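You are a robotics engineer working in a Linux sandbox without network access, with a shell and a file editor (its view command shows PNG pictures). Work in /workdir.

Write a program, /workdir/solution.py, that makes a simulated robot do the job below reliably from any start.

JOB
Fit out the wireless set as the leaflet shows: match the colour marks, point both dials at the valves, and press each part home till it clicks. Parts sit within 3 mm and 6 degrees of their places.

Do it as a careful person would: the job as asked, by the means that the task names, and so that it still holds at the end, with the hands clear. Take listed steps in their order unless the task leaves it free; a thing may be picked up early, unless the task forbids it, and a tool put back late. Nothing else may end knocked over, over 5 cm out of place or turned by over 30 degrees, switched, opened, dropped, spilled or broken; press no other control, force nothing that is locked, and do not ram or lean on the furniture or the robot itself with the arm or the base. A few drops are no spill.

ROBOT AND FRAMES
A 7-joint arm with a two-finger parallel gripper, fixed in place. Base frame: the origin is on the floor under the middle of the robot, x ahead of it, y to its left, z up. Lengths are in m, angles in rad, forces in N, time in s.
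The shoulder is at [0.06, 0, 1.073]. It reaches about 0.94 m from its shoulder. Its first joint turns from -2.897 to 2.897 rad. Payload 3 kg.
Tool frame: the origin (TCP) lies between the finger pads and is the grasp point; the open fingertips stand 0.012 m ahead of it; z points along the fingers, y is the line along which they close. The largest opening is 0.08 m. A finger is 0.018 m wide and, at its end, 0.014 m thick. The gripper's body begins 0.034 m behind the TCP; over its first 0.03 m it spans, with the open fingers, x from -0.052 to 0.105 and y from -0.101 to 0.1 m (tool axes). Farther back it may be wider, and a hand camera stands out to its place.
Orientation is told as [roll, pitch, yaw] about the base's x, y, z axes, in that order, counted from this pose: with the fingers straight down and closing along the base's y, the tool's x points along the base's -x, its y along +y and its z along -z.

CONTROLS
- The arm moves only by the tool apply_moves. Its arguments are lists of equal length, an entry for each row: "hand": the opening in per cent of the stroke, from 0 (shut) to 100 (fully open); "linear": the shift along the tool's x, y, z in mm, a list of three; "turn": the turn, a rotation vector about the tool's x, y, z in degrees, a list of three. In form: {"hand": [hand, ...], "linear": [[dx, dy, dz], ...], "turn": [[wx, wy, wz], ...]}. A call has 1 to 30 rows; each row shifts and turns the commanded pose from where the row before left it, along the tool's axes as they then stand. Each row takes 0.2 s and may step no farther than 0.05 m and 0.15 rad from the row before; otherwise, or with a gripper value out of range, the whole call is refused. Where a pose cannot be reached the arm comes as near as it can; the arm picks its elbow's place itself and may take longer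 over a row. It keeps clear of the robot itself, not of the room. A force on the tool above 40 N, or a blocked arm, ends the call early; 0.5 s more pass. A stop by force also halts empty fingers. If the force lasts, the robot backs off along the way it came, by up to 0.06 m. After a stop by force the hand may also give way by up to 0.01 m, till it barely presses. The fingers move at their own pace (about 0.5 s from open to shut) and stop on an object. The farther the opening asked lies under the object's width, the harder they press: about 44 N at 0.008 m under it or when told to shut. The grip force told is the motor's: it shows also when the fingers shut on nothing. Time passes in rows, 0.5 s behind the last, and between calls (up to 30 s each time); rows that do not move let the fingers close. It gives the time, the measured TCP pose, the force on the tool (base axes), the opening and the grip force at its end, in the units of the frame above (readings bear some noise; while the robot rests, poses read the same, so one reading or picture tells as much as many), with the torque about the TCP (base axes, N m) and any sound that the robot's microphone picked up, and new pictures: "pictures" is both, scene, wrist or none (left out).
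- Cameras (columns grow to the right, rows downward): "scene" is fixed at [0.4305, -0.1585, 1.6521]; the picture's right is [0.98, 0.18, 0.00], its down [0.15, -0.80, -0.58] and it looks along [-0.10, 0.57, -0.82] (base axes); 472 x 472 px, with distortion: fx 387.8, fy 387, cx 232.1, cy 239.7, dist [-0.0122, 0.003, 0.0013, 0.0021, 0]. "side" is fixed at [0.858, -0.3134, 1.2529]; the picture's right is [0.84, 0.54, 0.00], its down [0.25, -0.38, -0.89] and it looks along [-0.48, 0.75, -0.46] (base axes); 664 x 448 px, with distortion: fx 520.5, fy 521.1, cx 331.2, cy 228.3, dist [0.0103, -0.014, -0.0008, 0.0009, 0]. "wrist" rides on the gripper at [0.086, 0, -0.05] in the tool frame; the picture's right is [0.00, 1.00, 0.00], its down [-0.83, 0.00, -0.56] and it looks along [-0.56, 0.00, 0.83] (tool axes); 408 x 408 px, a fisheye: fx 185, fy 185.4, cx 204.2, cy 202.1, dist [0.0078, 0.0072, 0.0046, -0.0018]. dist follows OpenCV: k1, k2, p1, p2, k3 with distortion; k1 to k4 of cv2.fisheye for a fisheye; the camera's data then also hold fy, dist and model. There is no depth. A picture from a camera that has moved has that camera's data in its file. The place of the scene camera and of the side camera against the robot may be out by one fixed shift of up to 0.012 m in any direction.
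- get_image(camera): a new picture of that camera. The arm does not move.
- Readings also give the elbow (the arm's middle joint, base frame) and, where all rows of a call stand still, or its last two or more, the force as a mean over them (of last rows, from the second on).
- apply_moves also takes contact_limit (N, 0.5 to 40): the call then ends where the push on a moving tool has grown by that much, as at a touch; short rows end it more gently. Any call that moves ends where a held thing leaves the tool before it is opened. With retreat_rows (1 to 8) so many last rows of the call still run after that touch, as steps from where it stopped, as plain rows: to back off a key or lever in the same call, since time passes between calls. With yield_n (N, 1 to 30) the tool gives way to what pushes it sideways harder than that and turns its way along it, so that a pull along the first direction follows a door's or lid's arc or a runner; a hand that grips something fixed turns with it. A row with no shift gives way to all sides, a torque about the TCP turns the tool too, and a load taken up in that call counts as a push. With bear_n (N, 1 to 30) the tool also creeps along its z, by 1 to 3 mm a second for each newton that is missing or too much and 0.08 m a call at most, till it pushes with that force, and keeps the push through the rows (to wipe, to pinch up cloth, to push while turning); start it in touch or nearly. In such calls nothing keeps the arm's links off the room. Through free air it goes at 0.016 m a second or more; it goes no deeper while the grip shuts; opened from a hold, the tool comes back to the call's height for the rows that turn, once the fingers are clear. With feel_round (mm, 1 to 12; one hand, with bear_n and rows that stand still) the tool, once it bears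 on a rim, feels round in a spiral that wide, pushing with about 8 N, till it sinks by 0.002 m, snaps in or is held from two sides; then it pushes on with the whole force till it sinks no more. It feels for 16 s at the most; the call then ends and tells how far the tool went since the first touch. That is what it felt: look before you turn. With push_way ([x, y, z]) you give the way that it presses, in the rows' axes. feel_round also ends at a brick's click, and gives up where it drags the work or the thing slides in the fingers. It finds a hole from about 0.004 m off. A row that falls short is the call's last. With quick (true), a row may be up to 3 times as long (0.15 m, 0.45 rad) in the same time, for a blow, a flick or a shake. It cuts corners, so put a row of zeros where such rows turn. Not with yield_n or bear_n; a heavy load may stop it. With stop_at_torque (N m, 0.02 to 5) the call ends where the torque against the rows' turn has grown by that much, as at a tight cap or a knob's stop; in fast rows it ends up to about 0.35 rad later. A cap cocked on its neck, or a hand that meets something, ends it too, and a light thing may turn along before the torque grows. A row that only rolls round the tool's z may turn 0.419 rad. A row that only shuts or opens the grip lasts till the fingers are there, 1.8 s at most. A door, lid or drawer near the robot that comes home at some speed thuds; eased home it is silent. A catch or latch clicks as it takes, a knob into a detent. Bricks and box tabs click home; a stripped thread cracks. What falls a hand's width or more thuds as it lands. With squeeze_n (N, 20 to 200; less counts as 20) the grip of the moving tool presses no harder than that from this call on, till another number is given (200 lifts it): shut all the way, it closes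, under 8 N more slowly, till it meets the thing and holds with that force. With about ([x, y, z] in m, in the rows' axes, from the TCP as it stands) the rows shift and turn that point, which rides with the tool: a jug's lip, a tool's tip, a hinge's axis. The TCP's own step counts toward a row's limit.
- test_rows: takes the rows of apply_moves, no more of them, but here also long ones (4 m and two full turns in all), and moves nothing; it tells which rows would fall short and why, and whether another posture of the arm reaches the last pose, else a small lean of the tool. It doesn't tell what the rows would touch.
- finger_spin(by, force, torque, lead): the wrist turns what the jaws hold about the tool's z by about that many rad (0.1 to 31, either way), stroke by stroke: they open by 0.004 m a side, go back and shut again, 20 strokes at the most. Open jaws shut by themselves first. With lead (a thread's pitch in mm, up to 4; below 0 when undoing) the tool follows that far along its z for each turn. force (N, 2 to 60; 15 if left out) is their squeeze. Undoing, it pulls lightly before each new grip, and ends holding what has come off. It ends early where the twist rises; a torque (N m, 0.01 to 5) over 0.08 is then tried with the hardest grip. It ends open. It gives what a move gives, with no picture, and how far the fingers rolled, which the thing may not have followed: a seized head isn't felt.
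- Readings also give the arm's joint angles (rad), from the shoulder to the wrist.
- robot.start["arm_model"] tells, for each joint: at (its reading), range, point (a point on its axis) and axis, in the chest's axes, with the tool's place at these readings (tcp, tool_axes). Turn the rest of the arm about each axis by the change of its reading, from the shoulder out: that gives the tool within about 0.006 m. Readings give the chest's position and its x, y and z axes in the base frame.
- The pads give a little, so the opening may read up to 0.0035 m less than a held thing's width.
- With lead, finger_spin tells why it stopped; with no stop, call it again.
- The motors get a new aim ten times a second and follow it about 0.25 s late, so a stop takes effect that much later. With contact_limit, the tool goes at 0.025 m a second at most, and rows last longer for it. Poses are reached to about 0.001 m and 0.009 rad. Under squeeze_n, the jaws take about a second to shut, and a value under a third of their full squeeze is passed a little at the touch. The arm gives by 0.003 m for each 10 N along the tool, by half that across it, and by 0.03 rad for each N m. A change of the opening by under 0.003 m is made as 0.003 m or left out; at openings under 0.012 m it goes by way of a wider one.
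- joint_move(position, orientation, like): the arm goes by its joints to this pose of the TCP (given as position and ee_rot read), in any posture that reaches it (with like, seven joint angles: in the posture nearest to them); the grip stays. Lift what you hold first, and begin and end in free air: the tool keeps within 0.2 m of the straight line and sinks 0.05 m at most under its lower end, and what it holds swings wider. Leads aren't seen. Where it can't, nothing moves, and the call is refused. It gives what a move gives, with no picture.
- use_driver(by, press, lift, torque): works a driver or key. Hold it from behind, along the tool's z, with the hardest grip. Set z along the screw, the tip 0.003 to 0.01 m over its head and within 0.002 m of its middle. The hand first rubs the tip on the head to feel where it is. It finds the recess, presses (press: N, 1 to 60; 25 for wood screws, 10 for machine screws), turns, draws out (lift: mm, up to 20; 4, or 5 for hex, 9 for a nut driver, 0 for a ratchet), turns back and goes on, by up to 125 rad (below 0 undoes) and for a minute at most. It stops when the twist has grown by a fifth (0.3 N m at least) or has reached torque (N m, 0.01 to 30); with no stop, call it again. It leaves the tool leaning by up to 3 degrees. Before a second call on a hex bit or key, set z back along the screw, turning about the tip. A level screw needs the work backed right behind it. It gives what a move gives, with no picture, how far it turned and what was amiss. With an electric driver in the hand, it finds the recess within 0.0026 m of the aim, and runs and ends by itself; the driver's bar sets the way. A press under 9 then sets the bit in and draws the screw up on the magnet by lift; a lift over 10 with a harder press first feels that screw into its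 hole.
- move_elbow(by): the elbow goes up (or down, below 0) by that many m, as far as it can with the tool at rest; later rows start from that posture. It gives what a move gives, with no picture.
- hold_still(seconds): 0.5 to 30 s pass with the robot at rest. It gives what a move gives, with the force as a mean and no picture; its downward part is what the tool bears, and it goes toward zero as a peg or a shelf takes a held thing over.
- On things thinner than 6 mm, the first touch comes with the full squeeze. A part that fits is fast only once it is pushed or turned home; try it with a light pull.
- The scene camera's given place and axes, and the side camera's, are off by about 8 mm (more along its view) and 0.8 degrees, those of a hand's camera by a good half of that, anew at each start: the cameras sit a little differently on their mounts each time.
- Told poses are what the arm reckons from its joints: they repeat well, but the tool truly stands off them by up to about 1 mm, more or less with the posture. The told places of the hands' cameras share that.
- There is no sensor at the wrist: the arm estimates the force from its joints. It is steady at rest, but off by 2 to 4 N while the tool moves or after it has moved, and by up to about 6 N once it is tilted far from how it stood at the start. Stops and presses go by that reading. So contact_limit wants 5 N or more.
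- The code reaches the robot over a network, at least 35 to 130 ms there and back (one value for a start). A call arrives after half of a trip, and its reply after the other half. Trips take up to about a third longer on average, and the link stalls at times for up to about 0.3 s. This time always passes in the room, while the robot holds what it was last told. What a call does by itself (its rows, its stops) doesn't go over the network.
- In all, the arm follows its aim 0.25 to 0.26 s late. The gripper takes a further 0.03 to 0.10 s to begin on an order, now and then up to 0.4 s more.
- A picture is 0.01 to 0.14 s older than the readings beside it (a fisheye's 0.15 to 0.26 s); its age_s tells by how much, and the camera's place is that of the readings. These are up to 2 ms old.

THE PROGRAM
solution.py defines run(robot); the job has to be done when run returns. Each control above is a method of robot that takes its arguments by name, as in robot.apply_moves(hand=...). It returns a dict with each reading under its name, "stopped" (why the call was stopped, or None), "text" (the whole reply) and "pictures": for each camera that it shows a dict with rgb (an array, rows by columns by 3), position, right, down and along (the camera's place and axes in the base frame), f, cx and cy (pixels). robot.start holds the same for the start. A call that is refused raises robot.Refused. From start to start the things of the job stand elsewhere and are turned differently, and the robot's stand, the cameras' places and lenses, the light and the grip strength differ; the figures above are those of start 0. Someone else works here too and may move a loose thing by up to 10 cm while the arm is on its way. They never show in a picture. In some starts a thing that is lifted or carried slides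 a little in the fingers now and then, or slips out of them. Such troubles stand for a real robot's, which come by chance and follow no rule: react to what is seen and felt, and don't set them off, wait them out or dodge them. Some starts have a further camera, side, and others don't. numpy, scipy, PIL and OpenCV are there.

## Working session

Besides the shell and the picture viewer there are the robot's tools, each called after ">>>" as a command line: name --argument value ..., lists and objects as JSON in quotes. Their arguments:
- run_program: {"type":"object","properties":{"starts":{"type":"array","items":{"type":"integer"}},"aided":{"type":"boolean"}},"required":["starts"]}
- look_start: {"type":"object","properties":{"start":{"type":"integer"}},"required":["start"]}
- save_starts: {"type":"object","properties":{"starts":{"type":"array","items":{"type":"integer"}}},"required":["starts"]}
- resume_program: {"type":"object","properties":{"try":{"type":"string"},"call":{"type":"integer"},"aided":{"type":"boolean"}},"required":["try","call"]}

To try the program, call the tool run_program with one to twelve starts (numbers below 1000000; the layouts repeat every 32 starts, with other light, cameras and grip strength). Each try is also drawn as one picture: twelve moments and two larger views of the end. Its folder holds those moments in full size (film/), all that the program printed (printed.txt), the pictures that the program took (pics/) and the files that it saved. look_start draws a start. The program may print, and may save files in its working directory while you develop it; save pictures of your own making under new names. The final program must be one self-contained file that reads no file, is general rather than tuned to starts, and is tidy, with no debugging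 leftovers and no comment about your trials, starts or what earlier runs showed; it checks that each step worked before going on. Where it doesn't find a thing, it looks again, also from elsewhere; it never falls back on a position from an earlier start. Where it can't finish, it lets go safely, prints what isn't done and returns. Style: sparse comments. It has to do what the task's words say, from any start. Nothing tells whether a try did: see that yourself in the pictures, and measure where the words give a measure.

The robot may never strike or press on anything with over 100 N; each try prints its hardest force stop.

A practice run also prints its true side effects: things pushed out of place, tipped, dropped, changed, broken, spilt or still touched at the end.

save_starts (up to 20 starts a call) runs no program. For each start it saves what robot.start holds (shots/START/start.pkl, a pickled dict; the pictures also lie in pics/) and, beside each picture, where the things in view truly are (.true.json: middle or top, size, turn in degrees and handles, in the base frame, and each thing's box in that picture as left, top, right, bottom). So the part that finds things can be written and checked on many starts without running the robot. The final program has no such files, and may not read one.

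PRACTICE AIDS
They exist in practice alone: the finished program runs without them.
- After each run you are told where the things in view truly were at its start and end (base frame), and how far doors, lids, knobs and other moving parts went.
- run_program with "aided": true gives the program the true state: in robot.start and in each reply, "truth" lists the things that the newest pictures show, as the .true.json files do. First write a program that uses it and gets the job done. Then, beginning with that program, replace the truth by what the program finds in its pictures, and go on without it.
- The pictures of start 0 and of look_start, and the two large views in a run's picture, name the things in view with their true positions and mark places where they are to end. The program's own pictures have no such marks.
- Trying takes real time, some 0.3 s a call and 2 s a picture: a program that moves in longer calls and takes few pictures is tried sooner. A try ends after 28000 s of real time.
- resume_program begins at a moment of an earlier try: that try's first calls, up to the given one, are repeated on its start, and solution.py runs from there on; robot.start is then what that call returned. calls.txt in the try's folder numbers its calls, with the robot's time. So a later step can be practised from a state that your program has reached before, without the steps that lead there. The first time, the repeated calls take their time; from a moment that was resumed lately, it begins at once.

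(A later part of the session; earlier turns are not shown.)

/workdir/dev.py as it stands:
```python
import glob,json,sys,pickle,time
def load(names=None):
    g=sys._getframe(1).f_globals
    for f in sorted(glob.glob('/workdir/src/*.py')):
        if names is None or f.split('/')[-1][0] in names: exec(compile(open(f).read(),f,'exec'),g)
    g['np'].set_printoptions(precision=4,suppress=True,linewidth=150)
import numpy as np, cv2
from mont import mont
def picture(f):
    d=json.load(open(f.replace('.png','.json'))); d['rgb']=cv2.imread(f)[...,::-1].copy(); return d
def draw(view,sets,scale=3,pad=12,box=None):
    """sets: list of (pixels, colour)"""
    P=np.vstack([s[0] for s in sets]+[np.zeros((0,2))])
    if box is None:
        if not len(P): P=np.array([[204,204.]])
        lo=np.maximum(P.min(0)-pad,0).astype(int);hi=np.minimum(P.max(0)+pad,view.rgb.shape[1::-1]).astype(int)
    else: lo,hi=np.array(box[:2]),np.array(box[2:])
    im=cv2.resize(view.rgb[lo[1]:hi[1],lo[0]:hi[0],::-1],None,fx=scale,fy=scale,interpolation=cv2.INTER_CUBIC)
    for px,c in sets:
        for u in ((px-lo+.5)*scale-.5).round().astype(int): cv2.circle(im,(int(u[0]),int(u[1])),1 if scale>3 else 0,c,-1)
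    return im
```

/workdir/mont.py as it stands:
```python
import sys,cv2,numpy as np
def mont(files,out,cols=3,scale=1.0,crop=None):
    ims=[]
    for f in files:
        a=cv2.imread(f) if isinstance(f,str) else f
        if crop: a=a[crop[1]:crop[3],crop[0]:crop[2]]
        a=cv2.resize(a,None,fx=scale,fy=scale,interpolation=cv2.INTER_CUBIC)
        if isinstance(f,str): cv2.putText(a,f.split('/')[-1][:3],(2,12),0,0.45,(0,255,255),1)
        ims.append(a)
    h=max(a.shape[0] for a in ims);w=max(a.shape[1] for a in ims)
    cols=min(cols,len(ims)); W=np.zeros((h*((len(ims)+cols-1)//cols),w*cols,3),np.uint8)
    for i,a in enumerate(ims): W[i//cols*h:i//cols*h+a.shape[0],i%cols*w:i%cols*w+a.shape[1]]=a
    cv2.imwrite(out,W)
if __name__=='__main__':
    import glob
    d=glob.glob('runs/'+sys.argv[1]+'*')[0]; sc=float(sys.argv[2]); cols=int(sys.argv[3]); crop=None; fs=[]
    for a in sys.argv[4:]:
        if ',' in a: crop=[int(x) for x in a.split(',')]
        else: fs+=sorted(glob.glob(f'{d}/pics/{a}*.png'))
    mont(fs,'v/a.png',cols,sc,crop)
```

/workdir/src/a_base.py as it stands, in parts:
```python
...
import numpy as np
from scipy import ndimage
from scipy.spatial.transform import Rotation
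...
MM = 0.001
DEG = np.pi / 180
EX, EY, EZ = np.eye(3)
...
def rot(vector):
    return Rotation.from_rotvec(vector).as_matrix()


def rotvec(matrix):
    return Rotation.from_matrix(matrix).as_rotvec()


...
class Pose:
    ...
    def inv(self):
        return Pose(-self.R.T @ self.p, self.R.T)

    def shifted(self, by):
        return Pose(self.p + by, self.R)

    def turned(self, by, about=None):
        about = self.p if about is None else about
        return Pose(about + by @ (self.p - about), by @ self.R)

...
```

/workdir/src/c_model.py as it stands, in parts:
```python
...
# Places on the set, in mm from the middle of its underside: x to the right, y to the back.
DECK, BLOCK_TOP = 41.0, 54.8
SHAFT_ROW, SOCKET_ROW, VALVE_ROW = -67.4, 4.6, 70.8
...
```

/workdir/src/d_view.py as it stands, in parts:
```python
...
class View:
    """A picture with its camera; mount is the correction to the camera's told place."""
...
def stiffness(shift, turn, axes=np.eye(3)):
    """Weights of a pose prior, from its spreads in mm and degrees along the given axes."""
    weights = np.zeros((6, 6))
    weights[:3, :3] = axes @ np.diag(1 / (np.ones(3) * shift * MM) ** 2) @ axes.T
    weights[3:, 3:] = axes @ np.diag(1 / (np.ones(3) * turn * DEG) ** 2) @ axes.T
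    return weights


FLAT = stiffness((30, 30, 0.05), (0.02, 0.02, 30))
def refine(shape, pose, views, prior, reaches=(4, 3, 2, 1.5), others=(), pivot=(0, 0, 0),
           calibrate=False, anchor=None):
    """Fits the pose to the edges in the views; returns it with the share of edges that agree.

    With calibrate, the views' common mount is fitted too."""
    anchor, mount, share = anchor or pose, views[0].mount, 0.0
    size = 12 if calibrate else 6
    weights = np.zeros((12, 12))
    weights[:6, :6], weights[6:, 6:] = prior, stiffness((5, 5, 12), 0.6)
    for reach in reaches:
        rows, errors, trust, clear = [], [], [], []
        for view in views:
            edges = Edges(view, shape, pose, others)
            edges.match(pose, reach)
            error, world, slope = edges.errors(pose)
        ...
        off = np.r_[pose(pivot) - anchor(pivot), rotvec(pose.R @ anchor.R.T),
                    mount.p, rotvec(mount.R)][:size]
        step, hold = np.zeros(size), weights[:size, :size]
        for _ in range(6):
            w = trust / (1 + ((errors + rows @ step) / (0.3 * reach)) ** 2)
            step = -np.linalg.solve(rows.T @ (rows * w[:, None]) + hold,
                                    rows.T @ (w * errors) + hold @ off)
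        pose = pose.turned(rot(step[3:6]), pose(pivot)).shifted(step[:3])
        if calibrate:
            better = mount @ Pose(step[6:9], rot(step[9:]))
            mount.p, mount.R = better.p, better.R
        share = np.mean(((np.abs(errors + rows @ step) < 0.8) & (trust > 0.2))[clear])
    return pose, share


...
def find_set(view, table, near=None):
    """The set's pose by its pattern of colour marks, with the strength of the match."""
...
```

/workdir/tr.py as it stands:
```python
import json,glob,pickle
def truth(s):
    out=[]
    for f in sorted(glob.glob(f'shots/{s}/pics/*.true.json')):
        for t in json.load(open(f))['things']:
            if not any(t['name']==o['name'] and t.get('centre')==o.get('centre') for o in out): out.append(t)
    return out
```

>>> run_program --starts '[2,3,4,10,11,19,22,24,25,26,28,31]' --aided true

```text
start 2: the program ran to its end; ended at 69 s after 32 calls; force stops 0; side effects: none; picture: runs/015_start2/film.png
truly, at the start (base frame, m): silver valve middle [0.553, 0.177, 0.758], turned 180.0 degrees; blue valve middle [0.831, 0.229, 0.758], turned 69.0 degrees; silver valve middle [0.744, 0.28, 0.791], turned -95.0 degrees; orange valve middle [0.749, 0.346, 0.791], turned -95.0 degrees; silver valve middle [0.656, 0.178, 0.765], turned -126.0 degrees; red coil middle [0.654, -0.164, 0.748], turned -149.0 degrees; yellow coil middle [0.832, -0.23, 0.748], turned -80.0 degrees; green coil middle [0.859, -0.32, 0.748], turned 77.0 degrees; crystal detector middle [0.488, -0.405, 0.748], turned -118.0 degrees; white link plug middle [0.786, -0.377, 0.748], turned -6.0 degrees; white link plug middle [0.598, -0.451, 0.748], turned -139.0 degrees; tuning dial middle [0.645, 0.031, 0.752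], turned 73.0 degrees; tuning dial middle [0.517, -0.086, 0.752], turned 170.0 degrees; small cream knob middle [0.572, -0.018, 0.75], turned -153.0 degrees; small cream knob middle [0.51, -0.215, 0.75], turned 94.0 degrees; small cream knob middle [0.63, -0.052, 0.75], turned -173.0 degrees
truly, at the end (base frame, m): silver valve middle [0.553, 0.177, 0.758], turned 180.0 degrees; blue valve middle [0.831, 0.229, 0.758], turned 69.0 degrees; silver valve middle [0.744, 0.28, 0.791], turned -95.0 degrees; orange valve middle [0.749, 0.346, 0.791], turned -95.0 degrees; silver valve middle [0.656, 0.178, 0.765], turned -126.0 degrees; red coil middle [0.654, -0.164, 0.748], turned -149.0 degrees; yellow coil middle [0.832, -0.23, 0.748], turned -80.0 degrees; green coil middle [0.859, -0.32, 0.748], turned 77.0 degrees; crystal detector middle [0.488, -0.405, 0.748], turned -118.0 degrees; white link plug middle [0.786, -0.377, 0.748], turned -6.0 degrees; white link plug middle [0.598, -0.451, 0.748], turned -139.0 degrees; tuning dial middle [0.645, 0.031, 0.752], turned 73.0 degrees; tuning dial middle [0.517, -0.086, 0.752], turned 170.0 degrees; small cream knob middle [0.572, -0.018, 0.75], turned -153.0 degrees; small cream knob middle [0.51, -0.215, 0.75], turned 94.0 degrees; small cream knob middle [0.63, -0.052, 0.75], turned -173.0 degrees

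start 3: the program ran to its end; ended at 68 s after 32 calls; force stops 0; side effects: none; picture: runs/015_start3/film.png
truly, at the start (base frame, m): silver valve middle [0.552, 0.403, 0.791], turned -90.0 degrees; blue valve middle [0.624, 0.304, 0.791], turned -90.0 degrees; silver valve middle [0.785, 0.383, 0.758], turned 58.0 degrees; orange valve middle [0.58, 0.491, 0.758], turned 94.0 degrees; silver valve middle [0.552, 0.337, 0.791], turned -90.0 degrees; red coil middle [0.357, -0.169, 0.748], turned 67.0 degrees; yellow coil middle [0.753, -0.28, 0.748], turned 91.0 degrees; green coil middle [0.479, -0.131, 0.748], turned 1.0 degrees; crystal detector middle [0.645, -0.311, 0.748], turned 145.0 degrees; white link plug middle [0.552, -0.144, 0.765], turned -90.0 degrees; white link plug middle [0.72, -0.151, 0.748], turned 8.0 degrees; tuning dial middle [0.474, 0.264, 0.752], turned -10.0 degrees; tuning dial middle [0.438, 0.182, 0.752], turned 66.0 degrees; small cream knob middle [0.529, 0.023, 0.75], turned 148.0 degrees; small cream knob middle [0.525, -0.046, 0.75], turned -23.0 degrees; small cream knob middle [0.471, 0.076, 0.75], turned 38.0 degrees
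truly, at the end (base frame, m): silver valve middle [0.552, 0.403, 0.791], turned -90.0 degrees; blue valve middle [0.624, 0.304, 0.791], turned -90.0 degrees; silver valve middle [0.785, 0.383, 0.758], turned 58.0 degrees; orange valve middle [0.58, 0.491, 0.758], turned 94.0 degrees; silver valve middle [0.552, 0.337, 0.791], turned -90.0 degrees; red coil middle [0.357, -0.169, 0.748], turned 67.0 degrees; yellow coil middle [0.753, -0.28, 0.748], turned 91.0 degrees; green coil middle [0.479, -0.131, 0.748], turned 1.0 degrees; crystal detector middle [0.645, -0.311, 0.748], turned 145.0 degrees; white link plug middle [0.552, -0.144, 0.765], turned -90.0 degrees; white link plug middle [0.72, -0.151, 0.748], turned 8.0 degrees; tuning dial middle [0.474, 0.264, 0.752], turned -10.0 degrees; tuning dial middle [0.438, 0.182, 0.752], turned 66.0 degrees; small cream knob middle [0.529, 0.023, 0.75], turned 148.0 degrees; small cream knob middle [0.525, -0.046, 0.75], turned -23.0 degrees; small cream knob middle [0.471, 0.076, 0.75], turned 38.0 degrees

start 4: the program ran to its end; ended at 71 s after 32 calls; force stops 0; side effects: none; picture: runs/015_start4/film.png
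truly, at the start (base frame, m): silver valve middle [0.494, 0.475, 0.758], turned 55.0 degrees; blue valve middle [0.712, 0.398, 0.791], turned -108.0 degrees; silver valve middle [0.732, 0.461, 0.791], turned -108.0 degrees; orange valve middle [0.752, 0.524, 0.791], turned -108.0 degrees; silver valve middle [0.653, 0.452, 0.791], turned -108.0 degrees; red coil middle [0.786, -0.075, 0.748], turned 85.0 degrees; yellow coil middle [0.551, -0.037, 0.748], turned 81.0 degrees; green coil middle [0.845, -0.184, 0.748], turned -139.0 degrees; crystal detector middle [0.533, 0.103, 0.748], turned 77.0 degrees; white link plug middle [0.441, 0.134, 0.748], turned 114.0 degrees; white link plug middle [0.466, -0.122, 0.748], turned 24.0 degrees; tuning dial middle [0.468, 0.249, 0.752], turned 144.0 degrees; tuning dial middle [0.572, 0.215, 0.752], turned -53.0 degrees; small cream knob middle [0.569, 0.313, 0.75], turned 21.0 degrees; small cream knob middle [0.518, -0.186, 0.75], turned -177.0 degrees; small cream knob middle [0.537, -0.099, 0.75], turned 33.0 degrees
truly, at the end (base frame, m): silver valve middle [0.494, 0.475, 0.758], turned 55.0 degrees; blue valve middle [0.712, 0.398, 0.791], turned -108.0 degrees; silver valve middle [0.732, 0.461, 0.791], turned -108.0 degrees; orange valve middle [0.752, 0.524, 0.791], turned -108.0 degrees; silver valve middle [0.653, 0.452, 0.791], turned -108.0 degrees; red coil middle [0.786, -0.075, 0.748], turned 85.0 degrees; yellow coil middle [0.551, -0.037, 0.748], turned 81.0 degrees; green coil middle [0.845, -0.184, 0.748], turned -139.0 degrees; crystal detector middle [0.533, 0.103, 0.748], turned 77.0 degrees; white link plug middle [0.441, 0.134, 0.748], turned 114.0 degrees; white link plug middle [0.466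, -0.122, 0.748], turned 24.0 degrees; tuning dial middle [0.468, 0.249, 0.752], turned 144.0 degrees; tuning dial middle [0.572, 0.215, 0.752], turned -53.0 degrees; small cream knob middle [0.569, 0.313, 0.75], turned 21.0 degrees; small cream knob middle [0.518, -0.186, 0.75], turned -177.0 degrees; small cream knob middle [0.537, -0.099, 0.75], turned 33.0 degrees

start 10: the program ran to its end; ended at 72 s after 32 calls; force stops 0; side effects: none; picture: runs/015_start10/film.png
truly, at the start (base frame, m): silver valve middle [0.202, 0.685, 0.763], turned 178.0 degrees; blue valve middle [0.368, 0.585, 0.791], turned -45.0 degrees; silver valve middle [0.409, 0.684, 0.758], turned 162.0 degrees; orange valve middle [0.394, 0.772, 0.758], turned -85.0 degrees; silver valve middle [0.293, 0.558, 0.791], turned -45.0 degrees; red coil middle [0.846, 0.341, 0.759], turned -126.0 degrees; yellow coil middle [0.616, 0.033, 0.748], turned -154.0 degrees; green coil middle [0.733, 0.238, 0.784], turned -45.0 degrees; crystal detector middle [0.841, 0.297, 0.748], turned 116.0 degrees; white link plug middle [0.587, 0.259, 0.748], turned 143.0 degrees; white link plug middle [0.579, 0.173, 0.748], turned -38.0 degrees; tuning dial middle [0.408, 0.319, 0.752], turned -22.0 degrees; tuning dial middle [0.381, 0.457, 0.752], turned -28.0 degrees; small cream knob middle [0.505, 0.263, 0.75], turned -15.0 degrees; small cream knob middle [0.333, 0.407, 0.75], turned -56.0 degrees; small cream knob middle [0.844, 0.185, 0.75], turned -75.0 degrees
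truly, at the end (base frame, m): silver valve middle [0.202, 0.685, 0.763], turned 178.0 degrees; blue valve middle [0.368, 0.585, 0.791], turned -45.0 degrees; silver valve middle [0.409, 0.684, 0.758], turned 162.0 degrees; orange valve middle [0.394, 0.772, 0.758], turned -85.0 degrees; silver valve middle [0.293, 0.558, 0.791], turned -45.0 degrees; red coil middle [0.846, 0.341, 0.759], turned -126.0 degrees; yellow coil middle [0.616, 0.033, 0.748], turned -154.0 degrees; green coil middle [0.733, 0.238, 0.784], turned -45.0 degrees; crystal detector middle [0.841, 0.297, 0.748], turned 116.0 degrees; white link plug middle [0.587, 0.259, 0.748], turned 143.0 degrees; white link plug middle [0.579, 0.173, 0.748], turned -38.0 degrees; tuning dial middle [0.408, 0.319, 0.752], turned -22.0 degrees; tuning dial middle [0.381, 0.457, 0.752], turned -28.0 degrees; small cream knob middle [0.505, 0.263, 0.75], turned -15.0 degrees; small cream knob middle [0.333, 0.407, 0.75], turned -56.0 degrees; small cream knob middle [0.844, 0.185, 0.75], turned -75.0 degrees

start 11: the program ran to its end; ended at 70 s after 32 calls; force stops 0; side effects: none; picture: runs/015_start11/film.png
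truly, at the start (base frame, m): silver valve middle [0.42, -0.131, 0.758], turned -165.0 degrees; blue valve middle [0.726, -0.304, 0.763], turned -69.0 degrees; silver valve middle [0.71, -0.224, 0.791], turned -126.0 degrees; orange valve middle [0.749, -0.171, 0.791], turned -126.0 degrees; silver valve middle [0.633, -0.209, 0.791], turned -126.0 degrees; red coil middle [0.066, -0.549, 0.748], turned 17.0 degrees; yellow coil middle [0.325, -0.686, 0.748], turned -85.0 degrees; green coil middle [0.158, -0.427, 0.748], turned -36.0 degrees; crystal detector middle [0.316, -0.802, 0.748], turned 91.0 degrees; white link plug middle [0.284, -0.747, 0.748], turned 119.0 degrees; white link plug middle [0.341, -0.381, 0.748], turned -146.0 degrees; tuning dial middle [0.491, -0.266, 0.752], turned -122.0 degrees; tuning dial middle [0.335, -0.266, 0.752], turned 18.0 degrees; small cream knob middle [0.288, -0.335, 0.75], turned -92.0 degrees; small cream knob middle [0.433, -0.212, 0.75], turned 54.0 degrees; small cream knob middle [0.27, -0.44, 0.75], turned 82.0 degrees
truly, at the end (base frame, m): silver valve middle [0.42, -0.131, 0.758], turned -165.0 degrees; blue valve middle [0.726, -0.304, 0.763], turned -69.0 degrees; silver valve middle [0.71, -0.224, 0.791], turned -126.0 degrees; orange valve middle [0.749, -0.171, 0.791], turned -126.0 degrees; silver valve middle [0.633, -0.209, 0.791], turned -126.0 degrees; red coil middle [0.066, -0.549, 0.748], turned 17.0 degrees; yellow coil middle [0.325, -0.686, 0.748], turned -85.0 degrees; green coil middle [0.158, -0.427, 0.748], turned -36.0 degrees; crystal detector middle [0.316, -0.802, 0.748], turned 91.0 degrees; white link plug middle [0.284, -0.747, 0.748], turned 119.0 degrees; white link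 plug middle [0.341, -0.381, 0.748], turned -146.0 degrees; tuning dial middle [0.491, -0.266, 0.752], turned -122.0 degrees; tuning dial middle [0.335, -0.266, 0.752], turned 18.0 degrees; small cream knob middle [0.288, -0.335, 0.75], turned -92.0 degrees; small cream knob middle [0.433, -0.212, 0.75], turned 54.0 degrees; small cream knob middle [0.27, -0.44, 0.75], turned 82.0 degrees

start 19: the program ran to its end; ended at 70 s after 31 calls; force stops 0; side effects: none; picture: runs/015_start19/film.png
truly, at the start (base frame, m): silver valve middle [0.241, 0.519, 0.758], turned 113.0 degrees; blue valve middle [0.415, 0.604, 0.765], turned -53.0 degrees; silver valve middle [0.362, 0.708, 0.791], turned -40.0 degrees; orange valve middle [0.311, 0.751, 0.791], turned -40.0 degrees; silver valve middle [0.341, 0.56, 0.763], turned -131.0 degrees; red coil middle [0.683, 0.017, 0.748], turned -25.0 degrees; yellow coil middle [0.861, 0.32, 0.748], turned -46.0 degrees; green coil middle [0.483, 0.276, 0.748], turned -130.0 degrees; crystal detector middle [0.748, 0.102, 0.748], turned 74.0 degrees; white link plug middle [0.389, 0.197, 0.748], turned -1.0 degrees; white link plug middle [0.826, 0.247, 0.748], turned -119.0 degrees; tuning dial middle [0.349, 0.468, 0.752], turned -46.0 degrees; tuning dial middle [0.411, 0.344, 0.752], turned 133.0 degrees; small cream knob middle [0.421, 0.421, 0.75], turned -10.0 degrees; small cream knob middle [0.273, 0.39, 0.75], turned -62.0 degrees; small cream knob middle [0.535, 0.097, 0.75], turned 17.0 degrees
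truly, at the end (base frame, m): silver valve middle [0.241, 0.519, 0.758], turned 113.0 degrees; blue valve middle [0.415, 0.604, 0.765], turned -53.0 degrees; silver valve middle [0.362, 0.708, 0.791], turned -40.0 degrees; orange valve middle [0.311, 0.751, 0.791], turned -40.0 degrees; silver valve middle [0.341, 0.56, 0.763], turned -131.0 degrees; red coil middle [0.683, 0.017, 0.748], turned -25.0 degrees; yellow coil middle [0.861, 0.32, 0.748], turned -46.0 degrees; green coil middle [0.483, 0.276, 0.748], turned -130.0 degrees; crystal detector middle [0.748, 0.102, 0.748], turned 74.0 degrees; white link plug middle [0.389, 0.197, 0.748], turned -1.0 degrees; white link plug middle [0.826, 0.247, 0.748], turned -119.0 degrees; tuning dial middle [0.349, 0.468, 0.752], turned -46.0 degrees; tuning dial middle [0.411, 0.344, 0.752], turned 133.0 degrees; small cream knob middle [0.421, 0.421, 0.75], turned -10.0 degrees; small cream knob middle [0.273, 0.39, 0.75], turned -62.0 degrees; small cream knob middle [0.535, 0.097, 0.75], turned 17.0 degrees

start 22: the program ran to its end; ended at 69 s after 32 calls; force stops 0; side effects: none; picture: runs/015_start22/film.png
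truly, at the start (base frame, m): silver valve middle [0.195, 0.698, 0.791], turned -43.0 degrees; blue valve middle [0.317, 0.684, 0.791], turned -43.0 degrees; silver valve middle [0.303, 0.817, 0.758], turned 144.0 degrees; orange valve middle [0.22, 0.774, 0.791], turned -43.0 degrees; silver valve middle [0.244, 0.654, 0.791], turned -43.0 degrees; red coil middle [0.85, 0.376, 0.748], turned 68.0 degrees; yellow coil middle [0.688, 0.433, 0.748], turned 151.0 degrees; green coil middle [0.52, 0.39, 0.748], turned -35.0 degrees; crystal detector middle [0.437, 0.434, 0.748], turned 76.0 degrees; white link plug middle [0.603, 0.186, 0.748], turned 56.0 degrees; white link plug middle [0.74, 0.375, 0.748], turned 34.0 degrees; tuning dial middle [0.345, 0.579, 0.752], turned -45.0 degrees; tuning dial middle [0.244, 0.526, 0.752], turned 142.0 degrees; small cream knob middle [0.349, 0.746, 0.75], turned -29.0 degrees; small cream knob middle [0.389, 0.47, 0.75], turned -119.0 degrees; small cream knob middle [0.414, 0.343, 0.75], turned 51.0 degrees
truly, at the end (base frame, m): silver valve middle [0.195, 0.698, 0.791], turned -43.0 degrees; blue valve middle [0.317, 0.684, 0.791], turned -43.0 degrees; silver valve middle [0.303, 0.817, 0.758], turned 144.0 degrees; orange valve middle [0.22, 0.774, 0.791], turned -43.0 degrees; silver valve middle [0.244, 0.654, 0.791], turned -43.0 degrees; red coil middle [0.85, 0.376, 0.748], turned 68.0 degrees; yellow coil middle [0.688, 0.433, 0.748], turned 151.0 degrees; green coil middle [0.52, 0.39, 0.748], turned -35.0 degrees; crystal detector middle [0.437, 0.434, 0.748], turned 76.0 degrees; white link plug middle [0.603, 0.186, 0.748], turned 56.0 degrees; white link plug middle [0.74, 0.375, 0.748], turned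 34.0 degrees; tuning dial middle [0.345, 0.579, 0.752], turned -45.0 degrees; tuning dial middle [0.244, 0.526, 0.752], turned 142.0 degrees; small cream knob middle [0.349, 0.746, 0.75], turned -29.0 degrees; small cream knob middle [0.389, 0.47, 0.75], turned -119.0 degrees; small cream knob middle [0.414, 0.343, 0.75], turned 51.0 degrees

start 24: the program ran to its end; ended at 73 s after 32 calls; force stops 0; side effects: none; picture: runs/015_start24/film.png
truly, at the start (base frame, m): silver valve middle [0.115, 0.584, 0.758], turned -3.0 degrees; blue valve middle [0.368, 0.585, 0.791], turned -45.0 degrees; silver valve middle [0.321, 0.632, 0.791], turned -45.0 degrees; orange valve middle [0.402, 0.806, 0.758], turned 151.0 degrees; silver valve middle [0.151, 0.524, 0.758], turned 156.0 degrees; red coil middle [0.486, 0.131, 0.748], turned -152.0 degrees; yellow coil middle [0.799, 0.14, 0.748], turned -161.0 degrees; green coil middle [0.681, 0.087, 0.748], turned 68.0 degrees; crystal detector middle [0.868, 0.313, 0.748], turned -144.0 degrees; white link plug middle [0.641, 0.281, 0.751], turned -45.0 degrees; white link plug middle [0.795, 0.363, 0.748], turned -178.0 degrees; tuning dial middle [0.256, 0.401, 0.752], turned 105.0 degrees; tuning dial middle [0.36, 0.424, 0.752], turned 164.0 degrees; small cream knob middle [0.465, 0.316, 0.75], turned 124.0 degrees; small cream knob middle [0.566, 0.165, 0.75], turned -29.0 degrees; small cream knob middle [0.529, 0.326, 0.75], turned -121.0 degrees
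truly, at the end (base frame, m): silver valve middle [0.115, 0.584, 0.758], turned -3.0 degrees; blue valve middle [0.368, 0.585, 0.791], turned -45.0 degrees; silver valve middle [0.321, 0.632, 0.791], turned -45.0 degrees; orange valve middle [0.402, 0.806, 0.758], turned 151.0 degrees; silver valve middle [0.151, 0.524, 0.758], turned 156.0 degrees; red coil middle [0.486, 0.131, 0.748], turned -152.0 degrees; yellow coil middle [0.799, 0.14, 0.748], turned -161.0 degrees; green coil middle [0.681, 0.087, 0.748], turned 68.0 degrees; crystal detector middle [0.868, 0.313, 0.748], turned -144.0 degrees; white link plug middle [0.641, 0.281, 0.751], turned -45.0 degrees; white link plug middle [0.795, 0.363, 0.748], turned -178.0 degrees; tuning dial middle [0.256, 0.401, 0.752], turned 105.0 degrees; tuning dial middle [0.36, 0.424, 0.752], turned 164.0 degrees; small cream knob middle [0.465, 0.316, 0.75], turned 124.0 degrees; small cream knob middle [0.566, 0.165, 0.75], turned -29.0 degrees; small cream knob middle [0.529, 0.326, 0.75], turned -121.0 degrees

start 25: the program ran to its end; ended at 73 s after 31 calls; force stops 0; side effects: none; picture: runs/015_start25/film.png
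truly, at the start (base frame, m): silver valve middle [0.303, 0.536, 0.791], turned -48.0 degrees; blue valve middle [0.423, 0.51, 0.791], turned -48.0 degrees; silver valve middle [0.46, 0.564, 0.758], turned -119.0 degrees; orange valve middle [0.436, 0.704, 0.758], turned 74.0 degrees; silver valve middle [0.347, 0.487, 0.791], turned -48.0 degrees; red coil middle [0.596, 0.134, 0.748], turned 30.0 degrees; yellow coil middle [0.665, 0.08, 0.748], turned 42.0 degrees; green coil middle [0.931, 0.17, 0.748], turned 73.0 degrees; crystal detector middle [0.527, 0.196, 0.748], turned 104.0 degrees; white link plug middle [0.556, 0.299, 0.748], turned -85.0 degrees; white link plug middle [0.864, 0.333, 0.748], turned 131.0 degrees; tuning dial middle [0.409, 0.388, 0.752], turned -47.0 degrees; tuning dial middle [0.475, 0.264, 0.752], turned 163.0 degrees; small cream knob middle [0.617, 0.209, 0.75], turned -147.0 degrees; small cream knob middle [0.346, 0.263, 0.75], turned 110.0 degrees; small cream knob middle [0.728, -0.059, 0.75], turned -145.0 degrees
truly, at the end (base frame, m): silver valve middle [0.303, 0.536, 0.791], turned -48.0 degrees; blue valve middle [0.423, 0.51, 0.791], turned -48.0 degrees; silver valve middle [0.46, 0.564, 0.758], turned -119.0 degrees; orange valve middle [0.436, 0.704, 0.758], turned 74.0 degrees; silver valve middle [0.347, 0.487, 0.791], turned -48.0 degrees; red coil middle [0.596, 0.134, 0.748], turned 30.0 degrees; yellow coil middle [0.665, 0.08, 0.748], turned 42.0 degrees; green coil middle [0.931, 0.17, 0.748], turned 73.0 degrees; crystal detector middle [0.527, 0.196, 0.748], turned 104.0 degrees; white link plug middle [0.556, 0.299, 0.748], turned -85.0 degrees; white link plug middle [0.864, 0.333, 0.748],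 turned 131.0 degrees; tuning dial middle [0.409, 0.388, 0.752], turned -47.0 degrees; tuning dial middle [0.475, 0.264, 0.752], turned 163.0 degrees; small cream knob middle [0.617, 0.209, 0.75], turned -147.0 degrees; small cream knob middle [0.346, 0.263, 0.75], turned 110.0 degrees; small cream knob middle [0.728, -0.059, 0.75], turned -145.0 degrees

start 26: the program ran to its end; ended at 72 s after 32 calls; force stops 0; side effects: none; picture: runs/015_start26/film.png
truly, at the start (base frame, m): silver valve middle [0.168, 0.58, 0.758], turned -35.0 degrees; blue valve middle [0.361, 0.716, 0.791], turned -54.0 degrees; silver valve middle [0.322, 0.77, 0.791], turned -54.0 degrees; orange valve middle [0.284, 0.823, 0.791], turned -54.0 degrees; silver valve middle [0.283, 0.701, 0.791], turned -54.0 degrees; red coil middle [0.804, 0.461, 0.748], turned -74.0 degrees; yellow coil middle [0.711, 0.121, 0.748], turned 98.0 degrees; green coil middle [0.466, 0.316, 0.748], turned 115.0 degrees; crystal detector middle [0.351, 0.472, 0.748], turned 20.0 degrees; white link plug middle [0.536, 0.166, 0.748], turned 133.0 degrees; white link plug middle [0.51, 0.246, 0.748], turned -30.0 degrees; tuning dial middle [0.341, 0.574, 0.752], turned -45.0 degrees; tuning dial middle [0.396, 0.516, 0.752], turned -40.0 degrees; small cream knob middle [0.544, 0.355, 0.75], turned 54.0 degrees; small cream knob middle [0.251, 0.595, 0.75], turned -126.0 degrees; small cream knob middle [0.731, 0.403, 0.75], turned 159.0 degrees
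truly, at the end (base frame, m): silver valve middle [0.168, 0.58, 0.758], turned -35.0 degrees; blue valve middle [0.361, 0.716, 0.791], turned -54.0 degrees; silver valve middle [0.322, 0.77, 0.791], turned -54.0 degrees; orange valve middle [0.284, 0.823, 0.791], turned -54.0 degrees; silver valve middle [0.283, 0.701, 0.791], turned -54.0 degrees; red coil middle [0.804, 0.461, 0.748], turned -74.0 degrees; yellow coil middle [0.711, 0.121, 0.748], turned 98.0 degrees; green coil middle [0.466, 0.316, 0.748], turned 115.0 degrees; crystal detector middle [0.351, 0.472, 0.748], turned 20.0 degrees; white link plug middle [0.536, 0.166, 0.748], turned 133.0 degrees; white link plug middle [0.51, 0.246, 0.748], turned -30.0 degrees; tuning dial middle [0.341, 0.574, 0.752], turned -45.0 degrees; tuning dial middle [0.396, 0.516, 0.752], turned -40.0 degrees; small cream knob middle [0.544, 0.355, 0.75], turned 54.0 degrees; small cream knob middle [0.251, 0.595, 0.75], turned -126.0 degrees; small cream knob middle [0.731, 0.403, 0.75], turned 159.0 degrees

start 28: the program ran to its end; ended at 73 s after 32 calls; force stops 0; side effects: none; picture: runs/015_start28/film.png
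truly, at the start (base frame, m): silver valve middle [0.146, 0.552, 0.758], turned -70.0 degrees; blue valve middle [0.312, 0.835, 0.758], turned -145.0 degrees; silver valve middle [0.257, 0.776, 0.791], turned -46.0 degrees; orange valve middle [0.211, 0.823, 0.791], turned -46.0 degrees; silver valve middle [0.228, 0.702, 0.791], turned -46.0 degrees; red coil middle [0.732, 0.546, 0.748], turned -139.0 degrees; yellow coil middle [0.514, 0.18, 0.748], turned -125.0 degrees; green coil middle [0.558, 0.271, 0.748], turned 170.0 degrees; crystal detector middle [0.724, 0.276, 0.748], turned 163.0 degrees; white link plug middle [0.639, 0.195, 0.748], turned 51.0 degrees; white link plug middle [0.781, 0.349, 0.748], turned -122.0 degrees; tuning dial middle [0.3, 0.624, 0.752], turned -45.0 degrees; tuning dial middle [0.29, 0.445, 0.752], turned -52.0 degrees; small cream knob middle [0.491, 0.392, 0.75], turned -57.0 degrees; small cream knob middle [0.369, 0.51, 0.75], turned 84.0 degrees; small cream knob middle [0.456, 0.457, 0.75], turned 103.0 degrees
truly, at the end (base frame, m): silver valve middle [0.146, 0.552, 0.758], turned -70.0 degrees; blue valve middle [0.312, 0.835, 0.758], turned -145.0 degrees; silver valve middle [0.257, 0.776, 0.791], turned -46.0 degrees; orange valve middle [0.211, 0.823, 0.791], turned -46.0 degrees; silver valve middle [0.228, 0.702, 0.791], turned -46.0 degrees; red coil middle [0.732, 0.546, 0.748], turned -139.0 degrees; yellow coil middle [0.514, 0.18, 0.748], turned -125.0 degrees; green coil middle [0.558, 0.271, 0.748], turned 170.0 degrees; crystal detector middle [0.724, 0.276, 0.748], turned 163.0 degrees; white link plug middle [0.639, 0.195, 0.748], turned 51.0 degrees; white link plug middle [0.781, 0.349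, 0.748], turned -122.0 degrees; tuning dial middle [0.3, 0.624, 0.752], turned -45.0 degrees; tuning dial middle [0.29, 0.445, 0.752], turned -52.0 degrees; small cream knob middle [0.491, 0.392, 0.75], turned -57.0 degrees; small cream knob middle [0.369, 0.51, 0.75], turned 84.0 degrees; small cream knob middle [0.456, 0.457, 0.75], turned 103.0 degrees

start 31: the program ran to its end; ended at 71 s after 32 calls; force stops 0; side effects: none; picture: runs/015_start31/film.png
truly, at the start (base frame, m): silver valve middle [0.468, 0.501, 0.791], turned -92.0 degrees; blue valve middle [0.536, 0.4, 0.791], turned -92.0 degrees; silver valve middle [0.73, 0.458, 0.758], turned 94.0 degrees; orange valve middle [0.684, 0.546, 0.758], turned 133.0 degrees; silver valve middle [0.465, 0.436, 0.791], turned -92.0 degrees; red coil middle [0.701, -0.08, 0.748], turned -9.0 degrees; yellow coil middle [0.827, -0.083, 0.748], turned -108.0 degrees; green coil middle [0.452, 0.105, 0.748], turned -137.0 degrees; crystal detector middle [0.495, -0.27, 0.748], turned 172.0 degrees; white link plug middle [0.479, -0.17, 0.748], turned 142.0 degrees; white link plug middle [0.403, -0.038, 0.748], turned -117.0 degrees; tuning dial middle [0.62, 0.406, 0.752], turned -84.0 degrees; tuning dial middle [0.398, 0.286, 0.752], turned -102.0 degrees; small cream knob middle [0.545, 0.255, 0.75], turned 66.0 degrees; small cream knob middle [0.677, 0.371, 0.75], turned 2.0 degrees; small cream knob middle [0.53, 0.087, 0.75], turned -138.0 degrees
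truly, at the end (base frame, m): silver valve middle [0.468, 0.501, 0.791], turned -92.0 degrees; blue valve middle [0.536, 0.4, 0.791], turned -92.0 degrees; silver valve middle [0.73, 0.458, 0.758], turned 94.0 degrees; orange valve middle [0.684, 0.546, 0.758], turned 133.0 degrees; silver valve middle [0.465, 0.436, 0.791], turned -92.0 degrees; red coil middle [0.701, -0.08, 0.748], turned -9.0 degrees; yellow coil middle [0.827, -0.083, 0.748], turned -108.0 degrees; green coil middle [0.452, 0.105, 0.748], turned -137.0 degrees; crystal detector middle [0.495, -0.27, 0.748], turned 172.0 degrees; white link plug middle [0.479, -0.17, 0.748], turned 142.0 degrees; white link plug middle [0.403, -0.038, 0.748], turned -117.0 degrees; tuning dial middle [0.62, 0.406, 0.752], turned -84.0 degrees; tuning dial middle [0.398, 0.286, 0.752], turned -102.0 degrees; small cream knob middle [0.545, 0.255, 0.75], turned 66.0 degrees; small cream knob middle [0.677, 0.371, 0.75], turned 2.0 degrees; small cream knob middle [0.53, 0.087, 0.75], turned -138.0 degrees
```

```bash
cd /workdir; ls runs | tail -12; grep -c None runs/01[5-9]*/log.txt | head -3; cat runs/*start28/log.txt | cut -c1-140
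```

```text
015_start10
015_start11
015_start19
015_start2
015_start22
015_start24
015_start25
015_start26
015_start28
015_start3
015_start31
015_start4
runs/015_start10/log.txt:14
runs/015_start11/log.txt:14
runs/015_start19/log.txt:14
[0.494 0.628 0.74 ] 0.49432683
travel [ 0.98  0.57 -0.    1.54 -0.    1.03  0.2 ] [ 0.72  0.6   0.33  1.54 -0.22  1.04  0.32] [-0.4 -0.3 -0.5] None
travel [ 1.07  0.71 -0.    1.47 -0.34  1.14 -0.94] [ 0.76  0.76  0.4   1.45 -0.62  1.23 -0.8 ] [-0.3  0.4  0.1] None
travel [0.91 0.63 0.   1.63 0.43 0.94 1.25] [0.73 0.64 0.22 1.64 0.28 0.91 1.34] [-0.9  0.1 -0. ] None
travel [ 0.99  0.36 -0.    2.09 -0.01  0.51 -3.11] [ 0.1   0.58  0.92  2.04 -0.76  0.68 -2.62] [-1.   0.1 -0. ] None
travel [ 1.    0.37 -0.02  2.15 -0.36  0.21  0.53] [ 0.83  0.37  0.14  2.13 -0.52  0.24  0.65] [-0.4  0.4  0.1] None
travel [0.94 1.07 0.   0.76 0.08 1.83 0.16] [ 0.83  1.06  0.27  0.79 -0.12  1.82  0.23] [-0.8 -0.4 -0.1] None
travel [1.28 0.95 0.   0.84 0.01 1.44 0.14] [ 1.12  0.97  0.33  0.85 -0.26  1.44  0.23] [-1.1  0.3 -0.2] None
travel [ 1.46  0.95 -0.    0.87 -0.    1.32  0.15] [ 1.29  0.98  0.36  0.86 -0.3   1.35  0.26] [-0.4 -0.1  0.3] None
travel [ 1.6   0.59 -0.    1.52 -0.    1.04  0.29] [ 1.26  0.63  0.42  1.51 -0.28  1.07  0.44] [-0.8  0.   0.1] None
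travel [ 1.25  0.17 -0.    2.22 -0.    0.75  0.47] [ 0.94  0.18  0.32  2.22 -0.09  0.76  0.53] [-1.1 -0.1  0.5] None
travel [ 0.84  0.02 -0.    2.42 -0.    0.7   0.06] [ 0.69  0.02  0.15  2.42 -0.    0.7   0.06] [-0.9  0.1  0. ] None
travel [ 0.33  0.12 -0.    2.23 -0.    0.8   0.07] [ 0.42  0.12 -0.09  2.23  0.01  0.79  0.06] [-1.1  0.6 -0.1] None
travel [ 0.45  0.49 -0.    1.64 -0.    1.01  0.02] [ 0.47  0.49 -0.02  1.64  0.01  1.    0.02] [-0.8 -0.   0. ] None
travel [ 0.6   0.97 -0.    0.82 -0.    1.43 -0.01] [ 0.58  0.97  0.04  0.83 -0.04  1.43 -0.  ] [-0.8  0.6 -0.2] None
```

```bash
cd /workdir && cat >> src/d_view.py <<'EOF'


LOOSE = stiffness(30, 3)


def calibrate(views, near):
    """Fits the camera's mount and the set's pose to views from several sides."""
    found = []
    for view in views:
        pose, _ = find_set(view, near.p[2], near)
        pose, share = refine(SET, pose, [view], LOOSE, (9, 6, 4, 3, 2))
        if share > 0.5:
            found.append((view, view.pose.inv() @ pose))
    if len(found) < 3:
        return None
    corners = np.array([[x, y, DECK] for x in (-150, 150) for y in (-100, 100)]) * MM

    def unpack(x):
        return Pose(x[:3], rot(x[3:6])), near.turned(rot(EZ * x[9])).shifted(x[6:9])

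    def errors(x):
        mount, pose = unpack(x)
        gaps = [(view.told @ mount @ seen)(corners) - pose(corners) for view, seen in found]
        return np.r_[np.ravel(gaps), 0.1 * x[:3]] / MM

    mount, pose = unpack(least_squares(errors, np.zeros(10), loss="soft_l1").x)
    views[0].mount.p, views[0].mount.R = mount.p, mount.R
    pose, share = refine(SET, pose, views, stiffness(30, (0.05, 0.05, 30)), (4, 3, 2, 1.5, 1.5),
                         with_mount=True)
    return pose if share > 0.5 else None
EOF
sed -i 's/calibrate=False, anchor/with_mount=False, anchor/; s/With calibrate, the views/With with_mount, the views/; s/12 if calibrate else/12 if with_mount else/; s/        if calibrate:/        if with_mount:/' src/d_view.py
sed -i 's/^from scipy import ndimage/from scipy import ndimage\nfrom scipy.optimize import least_squares/' src/a_base.py
cat > sv.py <<'EOF'
from dev import *
load('abcde')
from tr import truth
import os
STARTS=[2, 3, 4, 10, 11, 19, 22, 24, 25, 26, 28, 31]
def survey(s,cal=True):
    p,R,out,_=pickle.load(open(f'/workdir/runs/015_start{s}/survey.pkl','rb')); m=Pose(); S=Pose(p,R)
    if cal:
        c=pickle.load(open(f'/workdir/v/cal{s}.pkl','rb')); m=Pose(*c[:2]); S=Pose(*c[2:])
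    return S,[View(d,m,Pose(a,b),w) for d,a,b,w in out]
if __name__=='__main__':
    for s in STARTS:
        S,V=survey(s,False); t=time.time(); P=calibrate(V[:6],S); m=V[0].mount
        pickle.dump((m.p,m.R,P.p,P.R),open(f'v/cal{s}.pkl','wb'))
        print(s,round(time.time()-t,1),P.p,(rotvec(P.R)/DEG).round(2),'mount',(m.p/MM).round(1),(rotvec(m.R)/DEG).round(2),'single',np.abs([(refine(SET,P,[v],FLAT,(2,1.5))[0].p-P.p)/MM for v in V]).max(1).round(1))
EOF
python3 sv.py
```

```text
2 4.3 [ 0.8088 -0.0194  0.7388] [ -0.06  -0.03 -90.05] mount [ 4.4  3.9 -4.7] [-0.23  0.5   0.41] single [0.1 0.1 0.2 0.2 0.  0.1 0.5 0.9 2.6 2.1 1.2 0.8 0.4 0.2]
3 4.2 [0.7085 0.0811 0.7392] [  0.06   0.03 -89.96] mount [-1.4 -2.4  8.9] [-0.59 -0.38 -0.19] single [0.4 0.2 0.1 0.2 0.3 0.1 0.5 2.1 2.2 1.5 1.3 1.2 1.3 0.9]
4 4.2 [0.7587 0.1795 0.7396] [  0.04  -0.03 -90.14] mount [-0.2 -1.4 14.5] [-0.31  0.11  0.27] single [0.2 0.4 0.1 0.3 0.2 0.2 0.3 1.8 2.7 1.6 1.6 0.5 0.6 0.3]
10 4.2 [0.5872 0.4878 0.7398] [  0.08  -0.09 -44.99] mount [ 0.4 -1.  -6.5] [-0.49  0.03  0.32] single [0.2 0.2 0.1 0.3 0.1 0.1 0.5 1.4 1.4 0.4 0.4 2.  2.3 1. ]
11 4.2 [ 0.5229 -0.4801  0.7398] [   0.07   -0.03 -135.07] mount [-1.2  4.3 -2.3] [0.32 0.32 0.54] single [0.2 0.3 0.2 0.2 0.2 0.2 0.8 1.5 2.2 1.5 0.7 1.2 1.  0.7]
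19 4.2 [0.5866 0.4866 0.7395] [  0.02  -0.07 -45.14] mount [ 1.1 -2.7 -2.5] [-0.21  0.11  0.04] single [0.3 0.2 0.3 0.3 0.2 0.1 0.4 0.5 1.5 1.8 1.5 0.3 0.4 0.6]
22 4.2 [0.5519 0.5928 0.7397] [  0.05  -0.02 -45.13] mount [ 5.4  4.1 -4.1] [0.2  0.01 0.27] single [0.1 0.1 0.4 0.2 0.2 0.2 0.5 1.4 1.3 1.  0.7 1.1 0.4 0.6]
24 4.0 [0.5868 0.4864 0.7384] [  0.     0.02 -45.08] mount [ 0.4  0.  -8.6] [-0.46 -0.5   0.3 ] single [0.3 0.1 0.3 0.1 0.1 0.2 0.3 0.7 0.7 0.9 0.8 0.6 0.5 0.7]
25 4.3 [0.6576 0.4172 0.7395] [  0.05  -0.   -45.23] mount [-2.   2.4  1.2] [-0.13 -0.41  0.22] single [0.3 0.1 0.1 1.9 0.1 0.1 1.1 1.4 2.  1.6 1.1 1.  2.  0.9]
26 5.4 [0.5511 0.5935 0.7403] [  0.1   -0.06 -45.08] mount [5.4 4.3 7.7] [ 0.44 -0.16 -0.11] single [0.1 0.2 0.  0.2 0.2 0.2 0.5 1.7 2.  1.  0.9 0.7 1.1 0.7]
28 4.3 [0.5157 0.6288 0.7396] [  0.05   0.02 -45.03] mount [-3.  -0.   2.9] [ 0.14 -0.08  0.2 ] single [0.3 0.3 0.3 0.2 0.2 0.  0.7 1.2 3.  1.8 1.5 1.8 0.7 0.9]
31 4.9 [0.7091 0.1792 0.7389] [  0.01  -0.09 -89.91] mount [2.7 0.1 9.4] [ 0.02  0.76 -0.03] single [0.3 0.1 0.2 0.1 0.1 0.2 0.7 0.9 0.8 0.6 0.7 2.6 1.8 0.6]
```

```bash
cd /workdir && sed -i 's/DECK, BLOCK_TOP = 41.0, 54.8/DECK, BLOCK_TOP = 40.5, 54.3/' src/c_model.py && python3 sv.py >/dev/null && python3 -c "
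from sv import *
S,V=survey(10); S2,V2=survey(19)
mont([v.rgb[:350,:,::-1].copy() for v in [V[0],V[3]]+V[6:]+[V2[7],V2[13]]],'v/a.png',4,1.2)"
```

```text
(no output)
```

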